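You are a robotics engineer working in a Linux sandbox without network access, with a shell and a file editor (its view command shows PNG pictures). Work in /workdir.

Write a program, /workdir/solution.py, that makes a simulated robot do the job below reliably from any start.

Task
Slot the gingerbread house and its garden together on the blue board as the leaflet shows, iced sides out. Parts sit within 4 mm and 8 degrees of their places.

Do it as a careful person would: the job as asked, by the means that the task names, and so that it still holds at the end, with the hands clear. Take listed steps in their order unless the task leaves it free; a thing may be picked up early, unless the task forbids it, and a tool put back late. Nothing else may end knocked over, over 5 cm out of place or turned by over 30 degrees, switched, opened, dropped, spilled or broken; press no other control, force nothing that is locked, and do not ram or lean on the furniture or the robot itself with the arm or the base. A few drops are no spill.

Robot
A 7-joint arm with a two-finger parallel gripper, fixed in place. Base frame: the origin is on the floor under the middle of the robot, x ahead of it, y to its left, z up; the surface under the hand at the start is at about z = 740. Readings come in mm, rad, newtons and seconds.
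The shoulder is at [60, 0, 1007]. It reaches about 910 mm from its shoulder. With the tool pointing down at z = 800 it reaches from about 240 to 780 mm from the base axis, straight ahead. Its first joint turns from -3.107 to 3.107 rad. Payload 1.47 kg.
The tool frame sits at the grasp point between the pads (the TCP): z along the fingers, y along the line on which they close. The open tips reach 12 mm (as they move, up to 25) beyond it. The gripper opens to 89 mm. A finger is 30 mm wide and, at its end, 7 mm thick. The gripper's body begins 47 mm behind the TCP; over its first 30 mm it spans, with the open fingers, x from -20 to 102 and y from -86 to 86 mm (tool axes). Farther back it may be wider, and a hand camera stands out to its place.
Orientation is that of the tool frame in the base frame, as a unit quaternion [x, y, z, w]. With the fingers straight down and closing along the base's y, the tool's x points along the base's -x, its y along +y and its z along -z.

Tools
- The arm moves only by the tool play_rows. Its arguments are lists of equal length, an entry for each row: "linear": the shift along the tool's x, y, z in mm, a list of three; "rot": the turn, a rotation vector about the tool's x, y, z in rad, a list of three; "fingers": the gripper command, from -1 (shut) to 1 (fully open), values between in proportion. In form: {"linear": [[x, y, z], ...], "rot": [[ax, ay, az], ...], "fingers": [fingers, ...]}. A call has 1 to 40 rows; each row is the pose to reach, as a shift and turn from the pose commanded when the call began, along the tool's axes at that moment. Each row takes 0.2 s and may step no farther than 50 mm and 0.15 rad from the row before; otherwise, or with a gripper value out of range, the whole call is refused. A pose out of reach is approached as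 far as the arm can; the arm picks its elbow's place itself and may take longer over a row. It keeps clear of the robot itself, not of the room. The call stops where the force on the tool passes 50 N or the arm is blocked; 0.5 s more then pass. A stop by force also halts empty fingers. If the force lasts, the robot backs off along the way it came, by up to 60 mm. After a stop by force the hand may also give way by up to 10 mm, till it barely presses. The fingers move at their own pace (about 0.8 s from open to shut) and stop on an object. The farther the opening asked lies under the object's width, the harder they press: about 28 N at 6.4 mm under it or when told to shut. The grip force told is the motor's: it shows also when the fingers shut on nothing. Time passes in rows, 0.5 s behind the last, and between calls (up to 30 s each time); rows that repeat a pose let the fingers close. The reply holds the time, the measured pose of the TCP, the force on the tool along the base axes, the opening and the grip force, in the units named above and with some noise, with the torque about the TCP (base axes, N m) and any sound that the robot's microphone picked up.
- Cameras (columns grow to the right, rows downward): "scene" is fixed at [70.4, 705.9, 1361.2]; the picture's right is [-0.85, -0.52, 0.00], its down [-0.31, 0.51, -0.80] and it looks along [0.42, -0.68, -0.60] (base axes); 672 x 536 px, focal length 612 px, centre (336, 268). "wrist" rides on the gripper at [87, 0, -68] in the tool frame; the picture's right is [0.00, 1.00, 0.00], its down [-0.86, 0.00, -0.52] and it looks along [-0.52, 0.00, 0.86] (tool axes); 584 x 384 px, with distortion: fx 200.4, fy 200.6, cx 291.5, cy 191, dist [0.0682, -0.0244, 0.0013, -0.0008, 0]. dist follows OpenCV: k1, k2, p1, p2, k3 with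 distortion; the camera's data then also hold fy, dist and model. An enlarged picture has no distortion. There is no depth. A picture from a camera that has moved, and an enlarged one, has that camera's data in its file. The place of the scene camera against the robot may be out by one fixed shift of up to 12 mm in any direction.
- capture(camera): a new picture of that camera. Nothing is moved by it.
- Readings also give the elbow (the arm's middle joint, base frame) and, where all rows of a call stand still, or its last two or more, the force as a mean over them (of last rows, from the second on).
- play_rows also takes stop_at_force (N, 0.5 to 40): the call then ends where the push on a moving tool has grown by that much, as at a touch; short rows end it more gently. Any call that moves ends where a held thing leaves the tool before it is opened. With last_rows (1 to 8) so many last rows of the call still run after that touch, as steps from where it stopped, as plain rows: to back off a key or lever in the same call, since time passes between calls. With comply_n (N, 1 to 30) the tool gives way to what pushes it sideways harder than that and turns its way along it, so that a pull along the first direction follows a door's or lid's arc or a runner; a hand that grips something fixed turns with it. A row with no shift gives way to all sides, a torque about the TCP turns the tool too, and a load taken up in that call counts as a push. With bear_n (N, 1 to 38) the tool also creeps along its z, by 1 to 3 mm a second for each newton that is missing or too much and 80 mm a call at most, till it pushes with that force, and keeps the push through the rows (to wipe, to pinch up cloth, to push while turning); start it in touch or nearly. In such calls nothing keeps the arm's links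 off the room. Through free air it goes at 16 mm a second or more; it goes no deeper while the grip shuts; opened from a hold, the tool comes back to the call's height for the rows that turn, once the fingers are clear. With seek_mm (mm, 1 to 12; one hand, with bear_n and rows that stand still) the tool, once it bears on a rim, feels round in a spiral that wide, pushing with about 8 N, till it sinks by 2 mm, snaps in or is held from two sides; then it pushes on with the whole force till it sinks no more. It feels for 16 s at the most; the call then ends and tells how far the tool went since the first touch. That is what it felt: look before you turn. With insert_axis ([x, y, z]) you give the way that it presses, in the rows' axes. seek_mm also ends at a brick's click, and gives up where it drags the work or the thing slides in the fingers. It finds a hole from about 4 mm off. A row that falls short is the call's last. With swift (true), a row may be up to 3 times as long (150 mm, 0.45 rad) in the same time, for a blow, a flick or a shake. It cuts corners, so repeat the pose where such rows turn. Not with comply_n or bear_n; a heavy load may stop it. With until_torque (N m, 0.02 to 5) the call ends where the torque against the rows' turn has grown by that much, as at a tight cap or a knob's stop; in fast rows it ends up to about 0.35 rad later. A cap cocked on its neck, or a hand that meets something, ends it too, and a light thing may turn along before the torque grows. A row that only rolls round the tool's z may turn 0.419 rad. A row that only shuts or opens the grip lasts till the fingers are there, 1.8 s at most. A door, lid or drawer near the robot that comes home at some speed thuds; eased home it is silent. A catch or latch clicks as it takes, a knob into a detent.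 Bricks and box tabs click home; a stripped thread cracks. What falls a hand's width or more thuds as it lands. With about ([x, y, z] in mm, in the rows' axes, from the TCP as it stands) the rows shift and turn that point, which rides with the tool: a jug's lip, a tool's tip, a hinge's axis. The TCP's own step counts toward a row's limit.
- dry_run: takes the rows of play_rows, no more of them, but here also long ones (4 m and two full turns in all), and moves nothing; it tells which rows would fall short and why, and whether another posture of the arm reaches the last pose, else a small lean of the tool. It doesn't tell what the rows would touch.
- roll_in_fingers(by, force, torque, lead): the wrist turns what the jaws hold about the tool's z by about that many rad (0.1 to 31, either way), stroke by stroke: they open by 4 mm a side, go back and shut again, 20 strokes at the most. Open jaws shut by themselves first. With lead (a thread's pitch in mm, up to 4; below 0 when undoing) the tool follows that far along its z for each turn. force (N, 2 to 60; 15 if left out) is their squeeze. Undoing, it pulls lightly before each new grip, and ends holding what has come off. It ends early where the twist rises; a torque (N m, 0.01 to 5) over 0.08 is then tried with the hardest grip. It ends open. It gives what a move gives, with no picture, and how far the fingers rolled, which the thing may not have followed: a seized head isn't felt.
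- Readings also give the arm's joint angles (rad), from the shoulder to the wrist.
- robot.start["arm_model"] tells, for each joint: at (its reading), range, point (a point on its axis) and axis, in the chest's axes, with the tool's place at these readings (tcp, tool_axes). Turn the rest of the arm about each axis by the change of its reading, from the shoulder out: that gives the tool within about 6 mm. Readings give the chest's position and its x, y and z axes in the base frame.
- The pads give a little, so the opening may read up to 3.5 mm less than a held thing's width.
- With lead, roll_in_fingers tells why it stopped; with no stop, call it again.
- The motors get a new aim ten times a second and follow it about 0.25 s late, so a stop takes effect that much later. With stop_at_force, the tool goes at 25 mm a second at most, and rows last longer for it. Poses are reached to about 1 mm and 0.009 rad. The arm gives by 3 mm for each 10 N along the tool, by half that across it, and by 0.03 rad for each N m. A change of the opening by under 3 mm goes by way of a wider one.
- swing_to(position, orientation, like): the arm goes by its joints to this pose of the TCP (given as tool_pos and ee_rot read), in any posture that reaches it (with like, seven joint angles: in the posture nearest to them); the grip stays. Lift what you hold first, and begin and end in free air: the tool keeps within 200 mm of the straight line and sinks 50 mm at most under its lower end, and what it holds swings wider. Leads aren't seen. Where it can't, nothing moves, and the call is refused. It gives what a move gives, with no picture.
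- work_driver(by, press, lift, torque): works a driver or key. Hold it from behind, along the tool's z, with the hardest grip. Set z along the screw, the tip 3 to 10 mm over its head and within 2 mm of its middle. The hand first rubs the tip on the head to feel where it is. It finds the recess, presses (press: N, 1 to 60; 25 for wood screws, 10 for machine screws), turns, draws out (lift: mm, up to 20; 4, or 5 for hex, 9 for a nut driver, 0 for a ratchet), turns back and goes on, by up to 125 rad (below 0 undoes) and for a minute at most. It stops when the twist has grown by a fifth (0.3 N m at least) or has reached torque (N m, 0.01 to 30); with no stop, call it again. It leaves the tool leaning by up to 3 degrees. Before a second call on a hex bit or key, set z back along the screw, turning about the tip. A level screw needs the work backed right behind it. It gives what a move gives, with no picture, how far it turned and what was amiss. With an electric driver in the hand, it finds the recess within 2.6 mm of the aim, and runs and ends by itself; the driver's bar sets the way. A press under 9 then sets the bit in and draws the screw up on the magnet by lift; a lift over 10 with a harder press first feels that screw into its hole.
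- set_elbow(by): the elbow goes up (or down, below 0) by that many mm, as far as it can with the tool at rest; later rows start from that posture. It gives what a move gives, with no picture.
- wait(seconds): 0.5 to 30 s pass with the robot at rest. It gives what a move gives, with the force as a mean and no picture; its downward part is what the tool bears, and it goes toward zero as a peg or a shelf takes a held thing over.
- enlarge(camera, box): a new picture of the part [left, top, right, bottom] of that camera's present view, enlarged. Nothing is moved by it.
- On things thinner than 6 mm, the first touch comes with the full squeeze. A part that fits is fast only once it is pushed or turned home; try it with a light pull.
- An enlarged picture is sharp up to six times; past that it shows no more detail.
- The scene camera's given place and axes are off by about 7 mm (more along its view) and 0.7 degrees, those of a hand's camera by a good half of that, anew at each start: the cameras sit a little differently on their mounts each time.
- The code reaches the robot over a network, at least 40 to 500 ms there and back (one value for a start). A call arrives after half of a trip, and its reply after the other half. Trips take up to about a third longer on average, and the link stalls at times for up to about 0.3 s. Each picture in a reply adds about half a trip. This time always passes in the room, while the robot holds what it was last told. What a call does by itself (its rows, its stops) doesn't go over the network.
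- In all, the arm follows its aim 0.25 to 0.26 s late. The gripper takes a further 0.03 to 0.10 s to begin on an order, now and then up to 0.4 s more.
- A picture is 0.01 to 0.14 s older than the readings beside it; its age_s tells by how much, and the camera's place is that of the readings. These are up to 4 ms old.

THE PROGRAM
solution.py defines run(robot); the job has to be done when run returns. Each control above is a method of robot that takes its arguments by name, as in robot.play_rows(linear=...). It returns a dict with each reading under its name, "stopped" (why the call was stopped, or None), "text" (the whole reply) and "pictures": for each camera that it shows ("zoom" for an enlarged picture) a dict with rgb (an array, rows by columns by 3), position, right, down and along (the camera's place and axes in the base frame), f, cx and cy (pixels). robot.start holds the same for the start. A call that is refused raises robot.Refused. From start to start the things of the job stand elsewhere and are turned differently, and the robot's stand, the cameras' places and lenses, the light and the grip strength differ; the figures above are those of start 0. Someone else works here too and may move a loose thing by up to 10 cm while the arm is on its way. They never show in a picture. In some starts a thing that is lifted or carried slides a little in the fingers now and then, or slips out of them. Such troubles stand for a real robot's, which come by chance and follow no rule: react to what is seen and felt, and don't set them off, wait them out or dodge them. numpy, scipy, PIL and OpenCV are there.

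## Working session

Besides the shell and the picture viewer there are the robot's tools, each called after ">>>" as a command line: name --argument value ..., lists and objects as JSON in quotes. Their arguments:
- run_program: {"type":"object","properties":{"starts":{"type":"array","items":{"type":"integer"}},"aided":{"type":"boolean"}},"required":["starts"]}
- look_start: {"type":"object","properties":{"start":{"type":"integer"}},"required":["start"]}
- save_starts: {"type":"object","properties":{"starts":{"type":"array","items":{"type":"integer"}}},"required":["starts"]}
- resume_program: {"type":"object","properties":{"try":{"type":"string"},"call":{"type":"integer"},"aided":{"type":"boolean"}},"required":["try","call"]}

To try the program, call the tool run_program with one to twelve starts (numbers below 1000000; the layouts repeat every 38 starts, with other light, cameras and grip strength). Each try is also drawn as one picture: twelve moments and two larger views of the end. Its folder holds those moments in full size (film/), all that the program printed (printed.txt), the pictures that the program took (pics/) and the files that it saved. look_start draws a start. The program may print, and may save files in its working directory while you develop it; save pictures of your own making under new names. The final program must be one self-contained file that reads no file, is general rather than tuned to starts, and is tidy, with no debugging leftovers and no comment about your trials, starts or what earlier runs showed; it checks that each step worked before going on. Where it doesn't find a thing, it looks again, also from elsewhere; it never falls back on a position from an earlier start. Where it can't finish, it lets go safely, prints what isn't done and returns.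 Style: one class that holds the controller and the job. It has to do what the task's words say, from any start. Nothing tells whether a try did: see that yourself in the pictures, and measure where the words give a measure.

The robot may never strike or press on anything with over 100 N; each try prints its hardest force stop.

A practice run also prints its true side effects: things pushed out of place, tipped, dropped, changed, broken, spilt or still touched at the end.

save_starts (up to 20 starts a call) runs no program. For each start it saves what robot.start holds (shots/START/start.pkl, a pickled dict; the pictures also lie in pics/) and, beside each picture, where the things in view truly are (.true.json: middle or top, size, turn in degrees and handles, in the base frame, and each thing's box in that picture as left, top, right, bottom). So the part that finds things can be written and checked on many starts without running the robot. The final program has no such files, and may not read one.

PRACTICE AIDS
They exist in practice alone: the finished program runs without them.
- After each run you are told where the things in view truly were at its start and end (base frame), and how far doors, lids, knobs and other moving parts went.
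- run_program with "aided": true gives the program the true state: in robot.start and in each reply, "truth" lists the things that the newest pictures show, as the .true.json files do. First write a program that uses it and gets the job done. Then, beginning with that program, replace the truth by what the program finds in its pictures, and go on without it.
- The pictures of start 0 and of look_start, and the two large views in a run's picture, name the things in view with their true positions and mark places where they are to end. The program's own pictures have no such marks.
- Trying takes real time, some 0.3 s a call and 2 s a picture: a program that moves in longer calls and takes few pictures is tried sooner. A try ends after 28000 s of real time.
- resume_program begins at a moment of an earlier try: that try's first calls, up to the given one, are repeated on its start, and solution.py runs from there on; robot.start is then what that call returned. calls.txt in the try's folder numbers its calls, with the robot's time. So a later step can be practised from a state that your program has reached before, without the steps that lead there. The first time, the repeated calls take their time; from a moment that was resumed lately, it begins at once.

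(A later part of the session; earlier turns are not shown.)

```bash
cd /workdir && sed -n 430,905p solution.py
```

```text
# For each colour: log(red / green), log(blue / green) and log(brightness), all taken against the table.
PALETTE = np.array([(0, 0, 0), (-0.33, 0.19, 0), (0, 0, 0.3), (0.14, -0.25, -0.1), (0.42, -0.45, -0.5),
                    (-0.44, -0.42, -0.5), (0.75, 0.08, -0.5), (0, 0, -1.2)], np.float32)
CHANNEL_WEIGHTS = np.array([1, 1, 0.35], np.float32)


def make_thing(kind, place, mesh=None, base=None):
    """Something on the table; base is the rack or board that it stands in."""
    return SimpleNamespace(kind=kind, pose=place, mesh=mesh or MESHES[kind], base=base, lost=False, handled=False,
                           failed_grips=[], shoves=[], support=0.0, latest=0.0, merit=0.0)


def without(things, gone):
    return [thing for thing in things if all(thing is not other for other in gone)]


@contextmanager
def supposing(thing, place):
    """Lets a thing stand elsewhere for a while."""
    actual, thing.pose = thing.pose, place
    try:
        yield
    finally:
        thing.pose = actual


def extent(thing, margin):
    """The corners of a box round a thing."""
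    return apply(thing.pose, box_corners(bounds(thing.mesh)[None] + [[-margin], [margin]]))


def world_mesh(things):
    return [moved(thing.mesh, thing.pose) for thing in things]


def camera_pose(picture):
    axes = np.array([picture["right"], picture["down"], picture["along"]]).T
    return pose(picture["position"], Rotation.from_matrix(axes).as_matrix())


def make_view(picture, mount, hand):
    """A picture with its camera. The mount's pose corrects the camera's given place; the hand is a mesh."""
    logs = np.log(picture["rgb"].astype(np.float32) + 10)
    image = np.dstack([logs[..., 0] - logs[..., 1], logs[..., 2] - logs[..., 1], logs.mean(axis=2)])
    lit = image[image[..., 2] > np.percentile(image[..., 2], 90) - 1][::7]
    for spread in (0.16, 0.08):
        grey = lit[np.linalg.norm(lit[:, :2], axis=1) < spread]
        cast_off = np.median(grey, axis=0) if len(grey) > 50 else 0
        image, lit = image - cast_off, lit - cast_off
    return SimpleNamespace(image=image, given=camera_pose(picture), mount=mount, hand=hand, focal=picture["f"],
                           centre=np.array([picture["cx"], picture["cy"]]) - 0.5, size=np.array(image.shape[1::-1]))


def camera(view):
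    return view.given @ view.mount.pose


def project(view, points):
    """Pixels and depths of points."""
    local = apply(inverse(camera(view)), points)
    return view.centre + view.focal * local[..., :2] / np.maximum(local[..., 2:], 1.0), local[..., 2]


def rays_through(view, pixels):
    """The camera's place, and rays of unit depth."""
    place = camera(view)
    return place[:3, 3], np.c_[(pixels - view.centre) / view.focal, np.ones(len(pixels))] @ place[:3, :3].T


def on_level(view, pixels, z):
    origin, rays = rays_through(view, np.atleast_2d(pixels))
    return origin + rays * (z - origin[2]) / np.minimum(rays[:, 2:], -1e-6)


def in_picture(view, pixels, margin=0):
    return ((pixels >= margin) & (pixels <= view.size - 1 - margin)).all(axis=-1)


def colour_map(view):
    """The nearest colour of the palette for each pixel; white counts as table."""
    smooth = cv2.GaussianBlur(view.image, (0, 0), 0.8)
    strengths = np.array([1, 0.8, 1, 0.9, 0.9, 0.8, 0.6], np.float32)[:, None]
    labels = np.linalg.norm(smooth[..., None, :2] - PALETTE[:BLACK, :2] * strengths, axis=-1).argmin(axis=-1)
    return np.where((labels == TABLE) & (smooth[..., 2] < -0.8), BLACK, labels)


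def shadow_map(view, meshes):
    """The pixels inside the convex outlines of meshes."""
    mask = np.zeros(view.image.shape[:2], np.uint8)
    for mesh in meshes:
        pixels, depth = project(view, mesh.edges.reshape(-1, 3))
        if (depth > 10).sum() > 2:
            cv2.fillConvexPoly(mask, cv2.convexHull(pixels[depth > 10].round().astype(np.int32)), 1)
    return cv2.dilate(mask, np.ones((5, 5), np.uint8)) > 0


def blobs(view, colours, known, z):
    """Patches of some colours outside the known meshes, as (spot, area in square mm) on the level z."""
    mask = np.isin(colour_map(view), colours) & ~shadow_map(view, known)
    mask = cv2.morphologyEx(mask.astype(np.uint8), cv2.MORPH_CLOSE, np.ones((5, 5), np.uint8))
    _, _, stats, middles = cv2.connectedComponentsWithStats(mask)
    spots = on_level(view, middles[1:], z)
    return list(zip(spots, stats[1:, cv2.CC_STAT_AREA] * (project(view, spots)[1] / view.focal) ** 2))


def pixel_grid(view, mesh, count):
    """About so many pixels, spread evenly over the box round a mesh, and their spacing."""
    corners = project(view, mesh.edges.reshape(-1, 3))[0]
    low, high = corners.min(axis=0), corners.max(axis=0)
    step = max(1.0, np.sqrt(np.prod(high - low) / count))
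    return np.mgrid[low[0]:high[0]:step, low[1]:high[1]:step].reshape(2, -1).T, step


def match(view, mesh, rest, spot, radius):
    """The likeliest poses of a mesh near a spot, judged by colour: its rest pose, turned about the vertical."""
    gains = np.full((8, 8), -1.0, np.float32)       # by expected and by seen colour
    gains[np.arange(8), np.arange(8)] = gains[WHITE, TABLE] = 1
    gains[BISCUIT, [WOOD, RED, TABLE]], gains[WOOD, BISCUIT], gains[:, BLACK] = (0.3, 0.3, -0.6), -0.2, 0
    labels = np.pad(colour_map(view), 1, constant_values=BLACK)
    middle, depth = project(view, spot)
    offsets = np.mgrid[-1:1:21j, -1:1:21j].reshape(2, -1).T * radius * view.focal / depth
    scores, poses = [], []
    for yaw in range(0, 360, 8):
        guess = moved(mesh, shift(*spot) @ turn("z", yaw) @ rest)
        pixels, step = pixel_grid(view, guess, 900)
        colours = cast(guess, *rays_through(view, pixels))[1]
        pixels, colours = pixels[colours != TABLE], colours[colours != TABLE]
        columns, rows = np.clip(pixels + offsets[:, None] + 1.5, 0, view.size + 1).astype(int).transpose(2, 0, 1)
        score = gains[colours, labels[rows, columns]].sum(axis=1) * step ** 2
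        scores.append(score.max())
        poses.append(shift(*on_level(view, middle + offsets[score.argmax()], spot[2])[0]) @ turn("z", yaw) @ rest)
    scores = np.array(scores)
    peaks = np.all([scores >= np.roll(scores, k) for k in range(-3, 4)], axis=0) & (scores > 0.6 * scores.max())
    return [poses[k] for k in np.argsort(-scores) if peaks[k]][:4]


# ---------------------------------------------------------------- fitting solids to the edges in pictures

def outline(view, mesh, scene):
    """Points on the edges of a mesh that show in a view of the scene, with the colours that meet there."""
    origin = camera(view)[:3, 3]
    facing = ((mesh.edges[:, :1] - origin) * mesh.flanks).sum(axis=2) < 0
    sharp = (mesh.flanks[:, 0] * mesh.flanks[:, 1]).sum(axis=1) < 0.6
    edges = mesh.edges[(facing[:, 0] != facing[:, 1]) | (facing.all(axis=1) & sharp)]
    ends, depth = project(view, edges)
    lengths = np.linalg.norm(ends[:, 1] - ends[:, 0], axis=1) * (depth > 15).all(axis=1)
    spacing = np.clip(np.minimum(lengths, 400).sum() / 700, 4, 20)
    counts = np.minimum(np.diff(np.r_[0, np.floor(np.cumsum(lengths) / spacing)]), 150).astype(int)
    edge = np.repeat(np.arange(len(edges)), counts)
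    along = (np.arange(len(edge)) - np.repeat(np.cumsum(counts) - counts, counts) + 0.5) / counts[edge]
    points = edges[edge, 0] + along[:, None] * (edges[edge, 1] - edges[edge, 0])
    pixels, depth = project(view, points)
    inside = in_picture(view, pixels, 4)
    points, pixels, depth = points[inside], pixels[inside], depth[inside]
    normals = unit(ends[edge[inside], 1] - ends[edge[inside], 0])[:, ::-1] * (-1, 1)
    hits = cast(scene, *rays_through(view, np.concatenate([pixels + k * normals for k in (0, -1.5, 1.5)])))
    (reach, _, _), (_, before, after), (_, face, next_face) = (np.split(field, 3) for field in hits)
    shows = ((reach > depth - 0.7) & (before != BLACK) & (after != BLACK)
             & ((before != after) | ((face * next_face).sum(axis=1) < 0.6)))
    return SimpleNamespace(points=points[shows], pixels=pixels[shows], depth=depth[shows], normals=normals[shows],
                           change=unit((PALETTE[after] - PALETTE[before]) * CHANNEL_WEIGHTS)[shows])


def seek_edges(view, line, reach):
    """For each point of an outline: the offset (pixels) of the best fitting edge within reach, and its strength."""
    steps = np.arange(-reach - 3, reach + 4)
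    profiles = 0
    for aside in (-1.5, 0, 1.5):
        grid = (line.pixels + aside * line.normals[:, ::-1] * (1, -1))[:, None] + steps[:, None] * line.normals[:, None]
        profiles += cv2.remap(view.image, grid.astype(np.float32), None, cv2.INTER_LINEAR,
                              borderMode=cv2.BORDER_REPLICATE) / 3
    slopes = gaussian_filter1d(profiles, 1.0, axis=1, order=1, mode="nearest") * CHANNEL_WEIGHTS
    response = np.where(line.change.any(axis=1)[:, None], (slopes * line.change[:, None]).sum(axis=2),
                        np.abs(slopes[..., 2]))
    left, middle, right = response[:, 2:-4], response[:, 3:-3], response[:, 4:-2]
    peaks = np.where((middle >= left) & (middle >= right), middle, 0)
    best = np.arange(len(peaks)), (peaks * np.exp(-0.6 * (steps[3:-3] / reach) ** 2)).argmax(axis=1)
    bend = np.minimum(left[best] - 2 * middle[best] + right[best], -1e-9)
    return steps[3:-3][best[1]] + np.clip(0.5 * (left[best] - right[best]) / bend, -1, 1), peaks[best]


def edge_equations(view, thing, scene, free, doubt):
    """How the misses (pixels) along a thing's outline change with the poses of the free things and mounts."""
    line = outline(view, moved(thing.mesh, thing.pose), scene)
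    if len(line.points) < 4:
        return None
    reach = int(np.clip(doubt * view.focal / np.median(line.depth), 3, 60))
    offsets, strength = seek_edges(view, line, reach)
    gradient = np.c_[line.normals * view.focal, ((view.centre - line.pixels) * line.normals).sum(axis=1)]
    gradient = gradient @ camera(view)[:3, :3].T / line.depth[:, None]
    jacobian = np.zeros((len(offsets), len(free), 6))
    for k, play in enumerate(free):
        if play.body is thing or play.body is view.mount:
            frame, sign = (thing.pose @ play.axes, 1) if play.body is thing else (camera(view), -1)
            jacobian[:, k] = sign * np.c_[gradient @ frame[:3, :3],
                                          np.cross(line.points - frame[:3, 3], gradient) @ frame[:3, :3]]
    telling = line.change.any(axis=1)
    strength = np.clip(strength / 0.02, 0, 1) * (strength > 0.006)
    return SimpleNamespace(view=view, thing=thing, jacobian=jacobian.reshape(len(offsets), -1), offsets=offsets,
                           strength=strength, weights=strength * np.where(telling, 1, 0.3), telling=telling,
                           reach=reach)


def loose(body, spread, frame=None):
    """A thing or mount that may be off by the spread (mm, degrees) along and about a frame's axes, else the base's."""
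    frame = shift(*body.pose[:3, 3]) if frame is None else frame
    return SimpleNamespace(body=body, axes=inverse(body.pose) @ frame, start=frame,
                           stiffness=1 / np.r_[spread[:3], np.radians(spread[3:])] ** 2)


def fit(views, free, others, doubt):
    """Moves loose things and camera mounts until the things' outlines lie on the edges in the views.

    The other things only hide them, and doubt (mm) tells how far off an edge may lie at first. Each loose thing gets
    its support: the share of its outline that the pictures bear out, in all views and in the latest one.
    """
    things = [play.body for play in free if hasattr(play.body, "mesh")]
    fixed = world_mesh(without(others, things))
    stiffness = np.concatenate([play.stiffness for play in free])
    for doubt in [*np.geomspace(doubt, 1.0, 2 + int(np.log2(doubt) * 1.3)), 0.7]:
        meshes = fixed + world_mesh(things)
        scenes = [join(meshes + [view.hand]) for view in views]
        sets = [equations for (view, scene), thing in product(zip(views, scenes), things)
                if (equations := edge_equations(view, thing, scene, free, doubt))]
        if not sets:
            break
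        jacobian, offsets, weights = (np.concatenate([getattr(equations, name) for equations in sets])
                                      for name in ("jacobian", "offsets", "weights"))
        reaches = np.concatenate([np.full(len(equations.offsets), equations.reach) for equations in sets])
        strayed = np.concatenate([as_six(inverse(play.start) @ play.body.pose @ play.axes) for play in free])
        change = np.zeros(len(strayed))
        for k in range(8):
            scale = np.maximum(0.7, reaches / 3 * 0.8 ** k)
            trust = jacobian.T * (0.3 * weights / (scale ** 2 + (jacobian @ change - offsets) ** 2))
            change = np.linalg.solve(trust @ jacobian + np.diag(stiffness), trust @ offsets - stiffness * strayed)
        for play, step in zip(free, change.reshape(-1, 6)):
            play.body.pose = nudge(as_six(play.body.pose @ play.axes @ nudge(step) @ inverse(play.axes)))

    def support(chosen):
        hits = [((np.abs(equations.jacobian @ change - equations.offsets) < 0.5 + equations.reach / 3)
                 * equations.weights)[equations.telling] for equations in chosen]
        return sum(hit.sum() for hit in hits) / max(sum(map(len, hits)), 15)

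    for thing in things:
        own = [equations for equations in sets if equations.thing is thing]
        thing.support, thing.latest = support(own), support([each for each in own if each.view is views[-1]])
        thing.merit = sum((each.strength * np.exp(-(each.jacobian @ change - each.offsets) ** 2) - 0.3).sum()
                          for each in own)


def shift_fit(views, thing, others, offsets, doubt):
    """Moves a thing by that one of some offsets at which it best fits the views; a long way has to fit better."""
    trials = [make_thing(thing.kind, shift(*offset) @ thing.pose) for offset in offsets]
    for trial in trials:
        fit(views, [loose(trial, doubt * np.repeat((0.6, 0.4), 3))], without(others, [thing]), doubt)
    thing.pose = trials[np.argmax([trial.merit for trial in trials] - 0.4 * np.linalg.norm(offsets, axis=1))].pose


# ---------------------------------------------------------------- finding things

ON_TABLE = (30, 30, 3, 0.5, 0.5, 20)        # how far a thing that lies flat may be off its guessed pose
ANYHOW = (10, 10, 10, 15, 15, 15)
REACH = 980                                 # nothing farther from the robot counts


def is_part(thing):
    return thing.kind not in ("board", *SLOTS)


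def grouped(base, riders):
    """One thing made of a base and what stands on it."""
    return make_thing(base.kind, base.pose, join([base.mesh] + [moved(rider.mesh, inverse(base.pose) @ rider.pose)
                                                                for rider in riders]))


def rack_parts(rack):
    return [make_thing(kind, rack.pose @ shift(x, y), base=rack) for kind, x, y, _ in SLOTS.get(rack.kind, ())]


def unexplained(views, colours, known, z):
    """Patches of some colours that no known thing accounts for, as (view, spot, area)."""
    meshes = world_mesh(thing for thing in known if is_part(thing) or thing.mesh.colours[0] in colours)
    return [(view, spot, area) for view in views for spot, area in blobs(view, colours, meshes, z)
            if spot[0] > 100 and np.hypot(*spot[:2]) < REACH]


def find_solid(views, thing, known, table):
    """The pose in which a thing like the given one stands on the table, or None."""
    colours = [BLUE] if BLUE in thing.mesh.colours else [WOOD, BISCUIT, GREEN, RED]
    low, high = bounds(thing.mesh)
    size, middle = (high - low)[:2], shift(*-(low + high)[:2] / 2)
    patches = [(abs(np.log(area / size.prod())), view, spot)
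               for view, spot, area in unexplained(views, colours, known, table - low[2]) if area > 0.3 * size.prod()]
    best, tried = SimpleNamespace(pose=None, support=0.5), []
    for _, view, spot in sorted(patches, key=lambda patch: patch[0])[:8]:
        if best.support <= 0.7 and sum(np.linalg.norm(spot - other) < 0.3 * size.max() for other in tried) < 2:
            tried.append(spot)
            for guess in match(view, thing.mesh, middle, spot, 0.3 * size.max()):
                trial = make_thing(thing.kind, guess, thing.mesh)
                fit(views, [loose(trial, ON_TABLE)], known, 0.06 * size.max() + 4)
                best = max(best, trial, key=lambda each: each.support)
    return best.pose


def sample(view, image, points):
    """An image's values where points (n, m, 3) show in a view."""
    return cv2.remap(image, project(view, points)[0].astype(np.float32), None, cv2.INTER_LINEAR)


def fit_lollipop(views, spot, known, table):
    """The likeliest lollipop whose ball is near a spot."""
    centres = np.mgrid[-24:25:2, -24:25:2, 0:25:3].reshape(3, 25, -1).transpose(1, 2, 0)
    centres = centres + (*spot[:2], max(spot[2] - 14, table + BALL_RADIUS))
    redness = -0.002 * centres[..., 2]
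    for view in views:
        red = (colour_map(view) == RED) & ~shadow_map(view, world_mesh(filter(is_part, known)))
        blur = 0.6 * BALL_RADIUS * view.focal / max(project(view, spot)[1], 50)
        redness += sample(view, cv2.GaussianBlur(red.astype(np.float32), (0, 0), blur), centres)
    ball = centres.reshape(-1, 3)[redness.argmax()]
    guesses = np.array([shift(*ball) @ turn("z", yaw) @ turn("x", tilt)
                        for yaw in range(0, 360, 4) for tilt in range(1, 180, 8)
                        if ball[2] - STICK_LENGTH * np.cos(np.radians(tilt)) > table - 20])
    ridge = 0
    for view in views:
        whiteness = cv2.GaussianBlur(view.image[..., 2] - 1.5 * np.linalg.norm(view.image[..., :2], axis=2), (0, 0), 1)
        sticks = ball - guesses[:, None, :3, 2] * np.arange(14, STICK_LENGTH - 2, 2)[:, None]
        aside = 4.5 * unit(np.cross(guesses[:, :3, 2], ball - camera(view)[:3, 3]))[:, None]
        middle, left, right = (sample(view, whiteness, sticks + k * aside) for k in (0, -1, 1))
        ridge += np.clip(middle - np.maximum(left, right), -0.05, 0.25).mean(axis=1)
    trials = []
    for _ in range(3):
        trials.append(make_thing("lollipop", guesses[ridge.argmax()]))
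        ridge[guesses[:, :3, 2] @ trials[-1].pose[:3, 2] > 0.9] = -1
        fit(views, [loose(trials[-1], ANYHOW)], known, 4)
    return max(trials, key=lambda trial: trial.support)


def find_lollipop(views, known, table):
    """The pose of a lollipop that isn't known yet, or None."""
    patches = [patch for patch in unexplained(views, [RED], known, table + BALL_RADIUS) if patch[2] > 60]
    patches.sort(key=lambda patch: abs(patch[2] - np.pi * BALL_RADIUS ** 2))
    trials = [fit_lollipop(views, spot, known, table) for _, spot, _ in patches[:6]]
    return max([SimpleNamespace(pose=None, support=0.5), *trials], key=lambda each: each.support).pose


def evidence(view, thing, known, points):
    """For some points: whether a view speaks for (1) or against (-1) a thing being there, given the known things."""
    labels, own = colour_map(view)[::2, ::2], list(set(thing.mesh.colours) - {WHITE})
    depths, due, kernel = np.full(labels.shape, np.inf), np.zeros(labels.shape, np.uint8), np.ones((3, 3), np.uint8)
    for mesh in world_mesh(known) + [view.hand]:
        rows, columns = np.nonzero(shadow_map(view, [mesh])[::2, ::2])
        depth, colours, _ = cast(mesh, *rays_through(view, 2 * np.c_[columns, rows]))
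        nearer = depth < depths[rows, columns]
        depths[rows[nearer], columns[nearer]] = depth[nearer]
        due[rows[nearer], columns[nearer]] = np.isin(colours[nearer], own + [WHITE, BLACK])
    seen = cv2.morphologyEx(np.isin(labels, own).astype(np.uint8), cv2.MORPH_CLOSE, kernel)
    gains = np.where(seen, 1.0 - cv2.dilate(due, kernel), -1.0 * (labels != BLACK)).astype(np.float32)
    pixels, depth = project(view, points)
    columns, rows = np.moveaxis((np.clip(pixels, 0, view.size - 2) / 2).round().astype(int), -1, 0)
    return gains[rows, columns] * (in_picture(view, pixels) & (depth > 20) & (depth < depths[rows, columns] + 3))


def likely_spots(views, thing, known, table):
    """The spots over the table where some views suggest a thing, the likeliest first."""
    points = lattice((150, -700, table + 4), (REACH, 700, table + 170), 6)
    gains = np.maximum(sum(evidence(view, thing, known, points) for view in views) - 1, 0)
    gains = gaussian_filter(gains, np.ptp(thing.mesh.edges[..., 0]) / 30, mode="constant")
    peaks = (gains == maximum_filter(gains, 15)) & (gains > max(0.2 * gains.max(), 0.01))
    return points[peaks][np.argsort(-gains[peaks])][:3]


def climb(scores, turns, middles, chance):
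    """Improves many poses by random steps and drops the worst as it goes. Returns the rest, the best first."""
    best = scores(turns, middles)
    for k, stride in enumerate(np.geomspace(12, 0.8, 260)):
        steps = chance.normal(size=(len(best), 6)) * stride * (chance.random((len(best), 6)) < 0.6)
        new_turns, new_middles = Rotation.from_rotvec(steps[:, 3:] / 25).as_matrix() @ turns, middles + steps[:, :3] / 2
        new = scores(new_turns, new_middles)
        better = new > best
        turns[better], middles[better], best[better] = new_turns[better], new_middles[better], new[better]
        keep = np.argsort(-best)[:max(200, int(1500 * 0.98 ** k))]
        turns, middles, best = turns[keep], middles[keep], best[keep]
    return list(map(pose, middles, turns))


def fit_plate(views, thing, spot, known, table):
    """The likeliest flat part like the given one that lies or leans anyhow near a spot."""
    chance, spacing, low = np.random.default_rng(0), 2.5, np.r_[spot[:2] - 110, table]
    points = lattice(low, low + (220, 220, 190), spacing)
    gains = np.stack([gaussian_filter(evidence(view, thing, known, points), 0.7) for view in views], axis=-1)
    odds = np.maximum(gains.sum(axis=-1), 0).ravel().astype(float) ** 3 + 1e-9
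    gains = np.pad(gains, [(1, 1)] * 3 + [(0, 0)], constant_values=-1)
    skin = surface_points(thing.mesh, 5)
    centring = shift(*-skin.mean(axis=0))
    skin = apply(centring, skin)
    probes = chance.permutation(skin)[:200]
    sights = unit(np.array([camera(view)[:3, 3] - spot for view in views]))

    def scores(turns, middles):
        cells = ((probes @ turns.transpose(0, 2, 1) + middles[:, None] - low) / spacing + 1.5).astype(int)
        shares = gains[tuple(np.moveaxis(np.clip(cells, 0, np.array(gains.shape[:3]) - 1), -1, 0))].mean(axis=1)
        return (shares * (0.15 + np.abs(turns @ plate_frame(thing.kind)[:3, 1] @ sights.T))).sum(axis=1)

    def differ(a, b):
        return cKDTree(apply(a, skin)).query(apply(b, probes))[0].max() > 10

    def best_fit(poses):
        trials = [make_thing(thing.kind, each) for each in poses]
        for trial in trials:
            fit(views, [loose(trial, ANYHOW)], known, 6)
        return max(trials, key=lambda trial: trial.merit)

    middles = points.reshape(-1, 3)[chance.choice(odds.size, 6000, p=odds / odds.sum())]
    guesses = []
    for guess in climb(scores, Rotation.from_quat(chance.normal(size=(6000, 4))).as_matrix(), middles, chance):
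        if len(guesses) < 10 and all(differ(other, guess) for other in guesses):
            guesses.append(guess)
    best = best_fit([guess @ centring for guess in guesses])
    hub = shift(*bounds(thing.mesh).mean(axis=0)) @ plate_frame(thing.kind)
    return best_fit([best.pose @ hub @ turn("y", angle) @ inverse(hub) for angle in (0, 90, 180, 270)])


def icing_share(view, thing, others):
    """How much of the face that a plate turns to a view is white, and how many square mm of that face show."""
    mesh = moved(thing.mesh, thing.pose)
    pixels, step = pixel_grid(view, mesh, 9000)
    origin, rays = rays_through(view, pixels)
    depth, _, normals = cast(mesh, origin, rays)
    nearest = cast(join(world_mesh(without(others, [thing])) + [view.hand]), origin, rays)[0]
    face = (np.abs(normals @ thing.pose[:3, 1]) > 0.99) & (depth < nearest) & in_picture(view, pixels)
    if not face.any():
        return 0.0, 0.0
    grain = step * np.median(depth[face]) / view.focal
    face = binary_erosion(face.reshape(len(np.unique(pixels[:, 0])), -1), iterations=int(1.5 / grain) + 1).ravel()
    seen = view.image[tuple(pixels[face].round().astype(int).T[::-1])]
    return (seen[:, 0] < 0.2).sum() / max(len(seen), 1), len(seen) * grain ** 2


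def nearest_approach(first, second):
    """For pairs of rays (origin, directions): the points where they pass closest, and the gaps there."""
    (a, u), (b, v) = first, second
    across = np.cross(u, v)
    square = (across ** 2).sum(axis=1, keepdims=True) + 1e-12
    p = a + u * (np.cross(b - a, v) * across).sum(axis=1, keepdims=True) / square
    q = b + v * (np.cross(b - a, u) * across).sum(axis=1, keepdims=True) / square
    return (p + q) / 2, np.linalg.norm(p - q, axis=1)


def find_leaflet(views, table):
    """The leaflet on its stand as a slab, from printed marks that two views share; None if there are too few."""
    sift = cv2.SIFT_create(contrastThreshold=0.02)
    marks = [sift.detectAndCompute(cv2.normalize(view.image[..., 2], None, 0, 255, cv2.NORM_MINMAX, cv2.CV_8U), None)
             for view in views]
    points = np.zeros((0, 3))
    for i, k in combinations(range(len(views)), 2):
        pairs = [(marks[i][0][best.queryIdx].pt, marks[k][0][best.trainIdx].pt)
                 for best, second in cv2.BFMatcher().knnMatch(marks[i][1], marks[k][1], k=2)
                 if best.distance < 0.85 * second.distance]
        pairs = np.array(pairs).reshape(-1, 2, 2)
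        found, gaps = nearest_approach(rays_through(views[i], pairs[:, 0]), rays_through(views[k], pairs[:, 1]))
        points = np.r_[points, found[(gaps < 12) & (np.abs(found[:, 2] - table - 165) < 150)]]
    if len(points) < 12:
        return None
    corners = points[np.random.default_rng(0).integers(len(points), size=(2000, 3))]
    normals = unit(np.cross(corners[:, 1] - corners[:, 0], corners[:, 2] - corners[:, 0]))
    near = np.abs(((points - corners[:, :1]) * normals[:, None]).sum(axis=2)) < 7
    points = points[near[(near.sum(axis=1) * (np.abs(np.abs(normals[:, 2]) - 0.45) < 0.35)).argmax()]]
    if len(points) < 12:
        return None
    normal = np.linalg.svd(points - points.mean(axis=0))[2][2]
    normal *= np.sign(normal[2])
    across = unit(np.cross((0, 0, 1), normal))
    up = np.cross(normal, across)
    foot = points.mean(axis=0) - up * (points[:, 2].mean() - table) / up[2]
    left, right = np.percentile((points - foot) @ across, (3, 97)) + (-50, 50)
    return make_thing("leaflet", pose(foot, np.c_[across, up, normal]),
```

```bash
cd /workdir && sed -n 905,1290p solution.py
```

```text
    return make_thing("leaflet", pose(foot, np.c_[across, up, normal]),
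                      block((left + right) / 2, 160, right - left, 330, -10, 2, WHITE))


# ---------------------------------------------------------------- the leaflet's steps, and how to hold each part

STEPS = [
    ("wall", shift(-70, 22) @ turn("z", -90)),
    ("wall", shift(10, 22) @ turn("z", 90)),
    ("gable", shift(-30, -18)),
    ("gable", shift(-30, 62) @ turn("z", 180)),
    ("door", shift(-30, -26.5)),
    ("ridge", shift(-30, 22, 80) @ turn("z", 90)),
    ("roof", shift(-30 - PEG[0], 22, PEG[1]) @ turn("y", -SLOPE)),
    ("roof", shift(-30 + PEG[0], 22, PEG[1]) @ turn("y", SLOPE)),
    ("short tree", shift(86, 35)),
    ("tall tree", shift(86, 35) @ turn("z", 90)),
    ("lollipop", shift(-66, -68, STICK_LENGTH)),
    ("lollipop", shift(6, -68, STICK_LENGTH)),
    ("fence", shift(76, -66)),
]

# width, opening: between the pads, holding it and clear of it. tips: height of the fingertips on the part.
# entry: height over its place at which it first meets something. home: the height from which it drops home by itself.
# push: the most that it is pushed with. symmetry: the turn that leaves it the same. mate: what else it slots into.
Handling = namedtuple("Handling", "width opening tips entry home push symmetry mate")
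HANDLING = {
    "wall": Handling(7, 21, 40, 12, 7, 10, 360, None),
    "gable": Handling(7, 21, 60, 68, 20, 10, 360, "wall"),
    "door": Handling(30, 38, 18.5, 12, 6, 6, 360, "gable"),
    "ridge": Handling(7, 21, 27, 20, 3.5, 10, 180, "gable"),
    "roof": Handling(21, 33, 10.5, 13.5, 3.5, 5, 180, "gable"),
    "short tree": Handling(7, 21, 25, 12, 7, 10, 180, None),
    "tall tree": Handling(7, 21, 64, 60, 20, 8, 180, "short tree"),
    "lollipop": Handling(2 * BALL_RADIUS, 33, 0, 16, 8, 4, 15, None),
    "fence": Handling(7, 21, 16, 12, 7, 10, 360, None),
}

# Where a part can be let go: in the board or a rack or, with no base, on the table.
Goal = namedtuple("Goal", "pose cost base")

# Where a plate is guided as it goes in: from what height, over what length, and with how much play.
GUIDES = {"wall": (0, 10, 1), "gable": (35, 33, 2), "ridge": (6, 11, 1.8), "short tree": (0, 10, 1),
          "tall tree": (31, 27, 1.8), "fence": (0, 10, 1)}

# Opposite edges by which a flat part can be held: their distance, the room that the fingers may be given, the
# closing line's turn from x, and points (x, z) midway between them.
OUTSIDE, IN_SLOT = (11, 4), (2,)
EDGES = {
    "wall": [(68, OUTSIDE, 90, [(0, 34), (-20, 34), (20, 34), (-54, 34), (54, 34)]),
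             (71, IN_SLOT, 0, [(0, 44), (0, 54)]),
             (13.5, IN_SLOT, 0, list(product((-51.25, 51.25), (44, 54))))],
    "gable": [(71, IN_SLOT, 0, [(0, 15), (0, 23), (0, 27)]),
              (15.5, IN_SLOT, 0, list(product((-52.25, 52.25), (15, 23, 27))))],
    "door": [(30, OUTSIDE, 0, [(0, 7), (0, 16), (0, 24), (0, 31)]), (50, OUTSIDE, 90, [(0, 25)])],
    "ridge": [(24, (12,), 0, [(0, 48), (0, 54)]), (68, OUTSIDE, 90, [(0, 34)]),
              (36, OUTSIDE, 90, [(-32, 18), (32, 18)])],
    "roof": [(76, OUTSIDE, 0, [(0, 0), (0, -25), (0, 25), (0, -50), (0, 50)])],
    "short tree": [(52, (12,), 0, [(0, 30)]), (60, OUTSIDE, 0, [(0, 7)]), (60, OUTSIDE, 90, [(-10, 30), (10, 30)])],
    "tall tree": [(52, (12,), 0, [(0, 30)]), (60, OUTSIDE, 0, [(0, 7)]), (40, (14, 6), 0, [(0, 52)])],
    "fence": [(72, OUTSIDE, 0, [(0, 10), (0, 20), (0, 26)]),
              (40, OUTSIDE, 90, [(-27, 20), (-9, 20), (9, 20), (27, 20)])],
}


def pinch(tilt, pad_x, pad_z=25.0):
    """The tool pointing down, tilted about its closing line (camera up), with a point of its pads at the origin."""
    return turn("y", tilt) @ DOWN @ shift(-pad_x, 0, -pad_z)


def uphill(tool):
    """The steepest way up between the pads."""
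    return unit(UP - tool[2, 1] * tool[:3, 1])


def face_holds(kind, face):
    """Yields holds on a plate's two faces from all round its rim; face is a set of points that fills its outline."""
    for angle, aside, depth in product(range(0, 360, 15), (0, -18, 18, -36, 36), (26, 14)):
        axes = shift(*face.mean(axis=0)) @ turn("y", angle) @ shift(aside)
        x, _, z = apply(inverse(axes), face).T
        z = z[np.abs(x) < 15]
        if len(z) and (z > z.max() - depth).sum() > 50:
            cost = np.hypot(aside, z.max() - depth) / 40 + 10 / depth + 8 * (kind == "door")
            yield axes @ shift(z=z.max() - depth) @ pinch(0, 0), cost, 7, 17, 0


def edge_holds(kind, face):
    """Yields holds on opposite edges of a plate, with the fingertips a small gap short of its far face."""
    for width, rooms, angle, points in EDGES[kind]:
        leans = product(range(0, 61, 15), (0, -12, 12, -24, 24) if rooms is OUTSIDE else (0,))
        for (x, z), side, yaw, (tilt, roll), gap in product(points, (-90, 90), (-90, 90), leans, (-4, 1, 2.2)):
            across, deep = np.abs(turn("z", roll)[:2, :2]) @ (width, 7)
            axes = shift(x, 0, z) @ turn("y", angle) @ turn("x", side) @ turn("z", yaw) @ turn("x", roll)
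            tool = axes @ shift(z=gap - deep / 2) @ pinch(tilt, -16 * (tilt > 0), tip_depth(across))
            cost = 1 + np.linalg.norm((x, 0, z) - face.mean(axis=0)) / 30 + max(gap / 4, 2 * gap - 2) + abs(roll) / 8
            cost += 4 * (tilt > 45)     # so steep a hold is weak
            yield from ((tool, cost + 3 / room, across, across + room, 14) for room in rooms if across + room <= WIDEST)


@lru_cache
def rescue_holds(kind):
    """Holds on a flat part that has fallen, in its own frame: (tool, cost, width, opening, way back along the tool)."""
    frame = plate_frame(kind)
    face = np.insert(lattice((-70, -70), (70, 110), 2).reshape(-1, 2), 1, 0, axis=1)
    face = face[cast(moved(MESHES[kind], inverse(frame)), (0, 9000, 0), face - (0, 9000, 0))[0] < np.inf]
    return [(frame @ tool, *rest) for tool, *rest in [*face_holds(kind, face), *edge_holds(kind, face)]]


def untwisted(thing):
    """A part's pose; that of a lollipop is spun about its stick, till its y is level."""
    if thing.kind != "lollipop":
        return thing.pose
    tilt = np.degrees(np.arccos(np.clip(thing.pose[2, 2], -1, 1)))
    return shift(*thing.pose[:3, 3]) @ turn("z", bearing_of(thing.pose[:, 2])) @ turn("y", tilt)


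def grasps(thing, rescue):
    """The ways to grip a part as it stands; for a rescue also those that only do to set it down elsewhere."""
    handling, at, found = HANDLING[thing.kind], untwisted(thing), []

    def add(tool, cost, width=handling.width, opening=handling.opening, back=0, seat=at, lift=None, twin_cost=0.0,
            sink=0):
        release = min(opening, handling.opening) if lift is None else opening
        lift = (seat[:3, 2] if seat[2, 2] > 0.7 else UP) if lift is None else lift
        for each, extra in ((tool, 0.0), (tool @ turn("z", 180), twin_cost)):
            found.append(SimpleNamespace(tool=each, grip=inverse(each) @ seat, width=width, opening=opening,
                                         release=release, lift=60 * lift, back=shift(z=-back), cost=cost + extra,
                                         sink=sink))

    if thing.kind == "lollipop":
        ball = shift(*at[:3, 3]) @ turn("z", bearing_of(at[:, 2]))
        for skew, tilt in product((-12, 12, *range(-75, 90, 25), 90, -120, 120, -150, 150, 180), range(-48, 57, 8)):
            # In a tight spot the ball is taken nearer to the pads' corners.
            for outward, opening in ((0, 33), (3, 28)):
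                hold = pinch(tilt, -(9.7 + outward) * np.sign(tilt), 18.7 + outward - 2 * (tilt == 0))
                add(ball @ turn("z", skew) @ hold, abs(skew) / 25 * (at[2, 2] <= 0.7) + 2 * outward, opening=opening)
        # Where the ball lies against something: by the stick, or with one finger higher than the other.
        for along, skew, tilt in product((24, 31, 38), (0, -20, 20, -40, 40), range(-48, 49, 12)):
            stick = pose(apply(at, (0, 0, -along)), ball[:3, :3]) @ turn("z", skew)
            add(stick @ pinch(tilt, -10 * np.sign(tilt), 21.5 + abs(tilt) / 12), 4 + abs(skew) / 10, 5,
                12 + abs(skew) / 4)
        for skew, roll in product((0, -12, 12, -25, 25), (-14, 14)):
            add(ball @ turn("z", skew) @ turn("x", roll) @ pinch(0, 0, 21.6), 6 + abs(skew) / 25, opening=29)
    elif thing.kind == "roof":
        # The sweet on the roof is short, so the fingertips sink on beside it until they touch.
        leans = ((0, 0, 0), (12, -8, 1.5), (24, -11.5, 1.7), (35, -12.5, 2))
        for yaw, (tilt, pad_x, rise) in product(range(0, 360, 15), leans):
            add(at @ turn("z", yaw) @ shift(z=handling.tips + rise) @ pinch(tilt, pad_x), tilt / 8, sink=6)
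    elif thing.kind == "door":
        for (tilt, rise), short in product(((17, 0), (24, 2), (31, 4), (38, 7)), (0, 1.2)):
            add(at @ shift(0, 3.5 - short, handling.tips + rise) @ turn("z", 90) @ pinch(-tilt, -16),
                rise / 4 + 2 * short, twin_cost=1.0)
    else:
        # A plate beyond the arm's upright reach is tipped toward it, within the play of its rails.
        for tip, tilt, rise in product((0, -4, 4, -8, 8, -11, 11, -13, 13), (0, -10, 10, -20, 20, -30, 30),
                                       (0, 5, 10) if thing.kind == "wall" else (0,)):
            seat = at @ shift(z=5) @ turn("x", tip) @ shift(z=-5)
            add(seat @ shift(-0.2 * tilt, 0, handling.tips + rise + 0.27 * abs(tilt)) @ pinch(tilt, 0),
                abs(tilt) / 40 + rise / 10 + abs(tip) / 3, seat=seat,
                opening=handling.opening + 2 * thing.mesh.edges[..., 2].max() * np.sin(np.radians(abs(tip))))
    if rescue and thing.kind in EDGES:
        for tool, cost, width, opening, back in rescue_holds(thing.kind):
            add(at @ tool, 2 + cost, width, opening, back, lift=uphill(at @ tool))
    return found


def as_far_as_taken(grip, taken, lens):
    """A held lollipop's measured pose, but with its stick as far from the camera as when it was taken."""
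    side = unit(np.cross(taken[:3, 2], (taken - lens)[:3, 3]))
    axes = pose(taken[:3, 3], np.c_[np.cross(side, taken[:3, 2]), side, taken[:3, 2]])
    change = as_six(inverse(axes) @ grip @ inverse(taken) @ axes)
    return axes @ nudge(change * (0, 1, 1, 1, 0, 0)) @ inverse(axes) @ taken


def shoves(points, bearing, table, flat):
    """Yields ways to move some points in one direction with the shut hand: its pose at first, a cost, and whether
    it drags them from above, as it can if they lie flat. Otherwise it pushes them from behind."""
    axes = shift(*points[:, :2].mean(axis=0), table) @ turn("z", bearing)
    points = apply(inverse(axes), points)
    lanes = [(aside, points[np.abs(points[:, 1] - aside) < 6]) for aside in (0, -15, 15, -30, 30)]
    patches = [points[np.linalg.norm(points[:, :2] - spot, axis=1) < 10]
               for spot in product((0, 12, 24), (0, -12, 12)) if flat]
    spots = [np.r_[patch[:, :2].mean(axis=0), patch[:, 2].max() + 4] for patch in patches if len(patch) > 12]
    for yaw, tilt, roll in product(range(0, 360, 45), (0, 20, 40), (0, -20, 20)):
        tool = turn("z", yaw) @ turn("x", roll) @ pinch(tilt, 0)
        tips = apply(tool, list(product((-16, 16), (-7, 7), [tip_depth(0)])))
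        front, low = tips[(tips @ (1, 0, -0.01)).argmax()], tips[tips[:, 2] < tips[:, 2].min() + 1].mean(axis=0)
        for aside, lane in lanes:
            if len(lane):
                x, _, z = lane[(lane @ (1, 0, -0.2)).argmin()]
                yield axes @ shift(*(x - 6, aside, max(z - 4, 2)) - front) @ tool, abs(aside) / 15, False
        for spot in spots:
            yield axes @ shift(*spot - low) @ tool, 1 + np.linalg.norm(spot[:2] - (12, 0)) / 15, True


def free_run(points, others, offsets, slack):
    """Through how many of some offsets in a row some points go before they run into the points of a tree."""
    touching = (others.query(points + offsets[:, None], distance_upper_bound=3.5)[0] < np.inf).sum(axis=1)
    return np.logical_and.accumulate(touching <= 1.3 * np.minimum.accumulate(touching) + slack).sum()


def rests(kind):
    """The poses in which a part lies on level ground round the origin, with its foot toward +x."""
    if kind == "roof":
        return [np.eye(4)]
    if kind == "lollipop":
        return [shift(z=BALL_RADIUS) @ turn("y", -81) @ turn("z", 180)]
    middle = bounds(MESHES[kind]).mean(axis=0)
    return [shift(z=3.5) @ turn("y", -90) @ turn("z", yaw) @ shift(*-middle) for yaw in (90, -90)]


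def as_it_lies(thing):
    """A part turned as it is, but on level ground round the origin."""
    rotation = untwisted(thing)[:3, :3]
    points = thing.mesh.edges[:, 0] @ rotation.T
    return pose(-np.r_[points[:, :2].mean(axis=0), points[:, 2].min()], rotation)


def tipped(mesh, rest, bearing, angle):
    """A pose in which a mesh lies on the ground, raised about its farthest edge in one direction."""
    axes = turn("z", bearing)
    x, _, z = apply(inverse(axes) @ rest, mesh.edges[:, 0]).T
    hinge = axes @ shift(x[z < z.min() + 4].max(), 0, z.min())
    return hinge @ turn("y", angle) @ inverse(hinge) @ rest


def seats(kind):
    """The poses, against its place, in which a part can be let go, each with a cost.

    Beyond the arm's upright reach a plate goes in tipped, as deep as the play lets it, and slides home by itself.
    """
    found = [(np.eye(4), 0.0)]
    if kind in GUIDES:
        start, length, play = GUIDES[kind]
        for tip in (-3, 3, -5, 5, -7, 7, -9, 9):
            depth = min(length, 0.9 * play / np.tan(np.radians(abs(tip))))
            pivot = start + depth / 2
            found.append((shift(z=pivot + length - depth) @ turn("x", tip) @ shift(z=-pivot), abs(tip)))
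    return [(seat @ turn("z", yaw), cost) for seat, cost in found for yaw in range(0, 360, HANDLING[kind].symmetry)]


def entry_offsets(kind, seat):
    """From a part's seat to its entry, and on to where it hovers; the door hovers clear of the gable."""
    entry = HANDLING[kind].entry
    return [seat[:3, :3] @ stop for stop in ((0, 0, entry + 3), (0, -6 * (kind == "door"), entry + 14))]


def lean(tools):
    """Degrees between a tool's z and straight down."""
    return np.degrees(np.arccos(np.clip(-tools[..., 2, 2], -1, 1)))


def turned_like(kind, place, model):
    """Of the poses that a part's symmetry makes the same as one pose, that which is turned most like another."""
    return min((place @ turn("z", yaw) for yaw in range(0, 360, HANDLING[kind].symmetry)),
               key=lambda each: gap_between(each, model)[1])


def seating_errors(kind, place):
    """The likely offsets of a part that was let go at a place: it may stick on its way in, and a lollipop may lean."""
    leans = [apply(turn("z", bearing), (4, 0, 0)) for bearing in range(0, 360, 60) if kind == "lollipop"]
    return [height * place[:3, 2] for height in np.arange(0, HANDLING[kind].entry + 4, 3)] + leans


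def misfit(thing, place):
    """How far (mm, degrees) a part is from a place, taken at its middle. It can't be lower than what bears it."""
    middle, place = bounds(thing.mesh).mean(axis=0), turned_like(thing.kind, place, thing.pose)
    offset, angle = apply(thing.pose, middle) - apply(place, middle), gap_between(thing.pose, place)[1]
    if thing.kind == "lollipop":        # the ball shows best how it leans in its socket
        aside = (thing.pose - place)[:2, 3]
        offset[:2], angle = 0.6 * aside, np.degrees(np.linalg.norm(aside) / STICK_LENGTH)
    return np.linalg.norm([*offset[:2], max(offset[2], 0)]), angle


def mate_drift(mate, place, goal):
    """How far a placed part is to the side of its place, up where it meets a part that goes to the goal."""
    actual = turned_like(mate.kind, mate.pose, place)
    meeting = (apply(inverse(place), goal[:3, 3])[0], 0, 0.9 * mate.mesh.edges[..., 2].max())
    return np.clip(apply(actual, meeting) - apply(place, meeting), -2, 2) * (1, 1, 0)


# ---------------------------------------------------------------- the job

TRAVEL_HEIGHT = 180         # of the hand's lowest point over the table: clear of the finished house
GENTLE = 3.6                # how far the fingers are told to shut past the width of the door, which is brittle
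NARROWEST_GENTLE = 6.05     # told to shut farther than this, they meet a thing with their full force
TRIES = 12                  # for each step

# Where a part is aimed, along and across its slot (mm), attempt after attempt.
FEELING = [(0, 0), (0, 0), (0, 2.2), (0, -2.2), (2, 0), (-2, 0)]

# How far (mm, degrees) something may be off since it was last seen.
STEADY = (0.7, 0.7, 0.2, 0.05, 0.05, 0.3)       # the board or a rack
STANDING = (4, 4, 1, 3, 3, 4)                   # a part in a rack or on the table
SEATED = (0.5, 0.5, 0.1, 0.5, 0.5, 0.5)         # a part in its place
LET_GO = (3, 3, 3, 4, 4, 4)                     # a part that was just put down

# Rounds of views over the whole table: the camera's radius and height, the tool's tilt, and the bearings.
SURVEYS = [(430, 440, 43, (36, 0, -36)), (560, 340, 38, (-45, -15, 15, 45)), (340, 360, 31, (50, 0, -50))]


class HouseBuilder:
    """Finds the kit with the cameras and slots it together. A step that doesn't work raises RuntimeError."""

    def __init__(self, robot):
        self.robot = robot
        self.model = arm_model(robot.start)
        self.held = self.grip = None            # the part in the fingers and its pose in the tool's frame
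        self.source = self.target = None        # where and how that part was taken, and where it is to go
        self.note(robot.start)
        self.opening = WIDEST
        self.lenses = [as_six(inverse(self.tool) @ camera_pose(robot.start["pictures"]["wrist"]))]
        self.mount, self.tripod = SimpleNamespace(pose=np.eye(4)), SimpleNamespace(pose=np.eye(4), trusted=True)
        self.table = 740.0
        self.board, self.things, self.skins = None, [], {}
        self.ground = np.array([(450.0, 0.0)])  # spots where the table is known to be
        self.placed = {}                        # by the number of the step

    # ------------------------------------------------------------ moving

    def note(self, reply, aim=None):
        """Takes in the readings after a move to an aim, and notices when the fingers have lost their part."""
        self.reply, self.joints = reply, np.array(reply["joint angles"])
        self.tool = pose(reply["tool_pos"], Rotation.from_quat(reply["ee_rot"]).as_matrix())
        self.aim = self.tool if aim is None or reply["stopped"] or "out of reach" in reply["text"] else aim
        if self.held and (reply["gripper_force"] < 1 or reply["grip_width"] < self.source.width / 2):
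            thing, self.held, self.grip = self.held, None, None
            end = min(self.source, self.target, key=lambda each: np.linalg.norm((each.goal - self.tool)[:2, 3]))
            thing.pose, thing.base, thing.lost = end.goal, end.base, True
            raise RuntimeError(f"the {thing.kind} slipped out of the fingers")

    def follow(self, poses, step=30.0, **options):
        """Takes the tool straight from pose to pose, in rows of the given lengths. Tells whether it got there."""
        rows = [self.aim]
        for goal, length in zip(poses, np.broadcast_to(step, len(poses))):
            start, six = rows[-1], as_six(inverse(rows[-1]) @ goal)
            count = max(1, int(np.ceil(max(np.linalg.norm(six[:3]) / length, np.linalg.norm(six[3:]) / 0.1))))
            rows += [start @ nudge(six * (k + 1) / count) for k in range(count)]
        for first in range(1, len(rows), 40):
            sixes = np.array([as_six(inverse(self.aim) @ row) for row in rows[first:first + 40]])
            end = self.aim @ nudge(sixes[-1])
            self.note(self.robot.play_rows(linear=sixes[:, :3].tolist(), rot=sixes[:, 3:].tolist(),
                                           fingers=[2 * self.opening / WIDEST - 1] * len(sixes), **options), end)
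            if self.reply["stopped"] or gap_between(self.aim, end)[0] > 15:
                return False
        return True

    def glide(self, poses, step=30.0):
        """The same through free air, where nothing should stop it. The arm gets a second go to change its posture."""
        if not (self.follow(poses, step) or not self.reply["stopped"] and self.follow(poses, step)):
            raise RuntimeError(f"a move fell short: {self.reply['stopped'] or 'out of reach'}")

    def set_fingers(self, opening):
        if opening != self.opening:
            self.opening = opening
            self.follow([self.aim] * 2)

    def swing(self, tool, joints, splits=5):
        """Takes the tool to a pose by the joints, in two halves over a higher point if the straight way isn't free."""
        way = forward(self.model, np.linspace(self.joints, joints, 25))[0]
        spots = way[:, :3, 3]
        astray = np.linalg.norm(np.cross(spots - spots[0], unit(spots[-1] - spots[0])), axis=1).max()
        heights = [self.lowest(each, self.held, self.grip) for each in way]
        level = min(heights[0], heights[-1])
        if splits and min(heights) < level - 15 or splits > 2 and (
                astray > 150 or self.clearance(way[2:-2], self.opening, self.held, self.grip) < 10):
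            over = shift(z=max(0, level + 9 * splits - heights[12])) @ way[12]
            middle = solve_joints(self.model, within_reach(self.model, over)[None], [(self.joints + joints) / 2], 6)[0]
            self.swing(forward(self.model, middle)[0][0], middle[0], splits - 1)
            return self.swing(tool, joints, splits - 1)
        try:
            self.note(self.robot.swing_to(position=tool[:3, 3].tolist(), like=joints.tolist(),
                                          orientation=Rotation.from_matrix(tool[:3, :3]).as_quat().tolist()), tool)
        except self.robot.Refused:
            self.follow([*way[2:-2:2], tool])
        if gap_between(self.tool, tool)[0] > 15:    # the arm may not have settled yet
            self.note(self.robot.wait(seconds=0.5), self.aim)
        distance, angle = gap_between(self.tool, tool)
        if distance > 15 or angle > 5:
            self.aim = self.tool
            raise RuntimeError("the arm didn't get to where it should")

    def come_down(self, hover):
        """Goes down from travelling height to where the hand hovers."""
        self.glide(self.rise(hover, self.held, self.grip)[::-1] + [hover])
```

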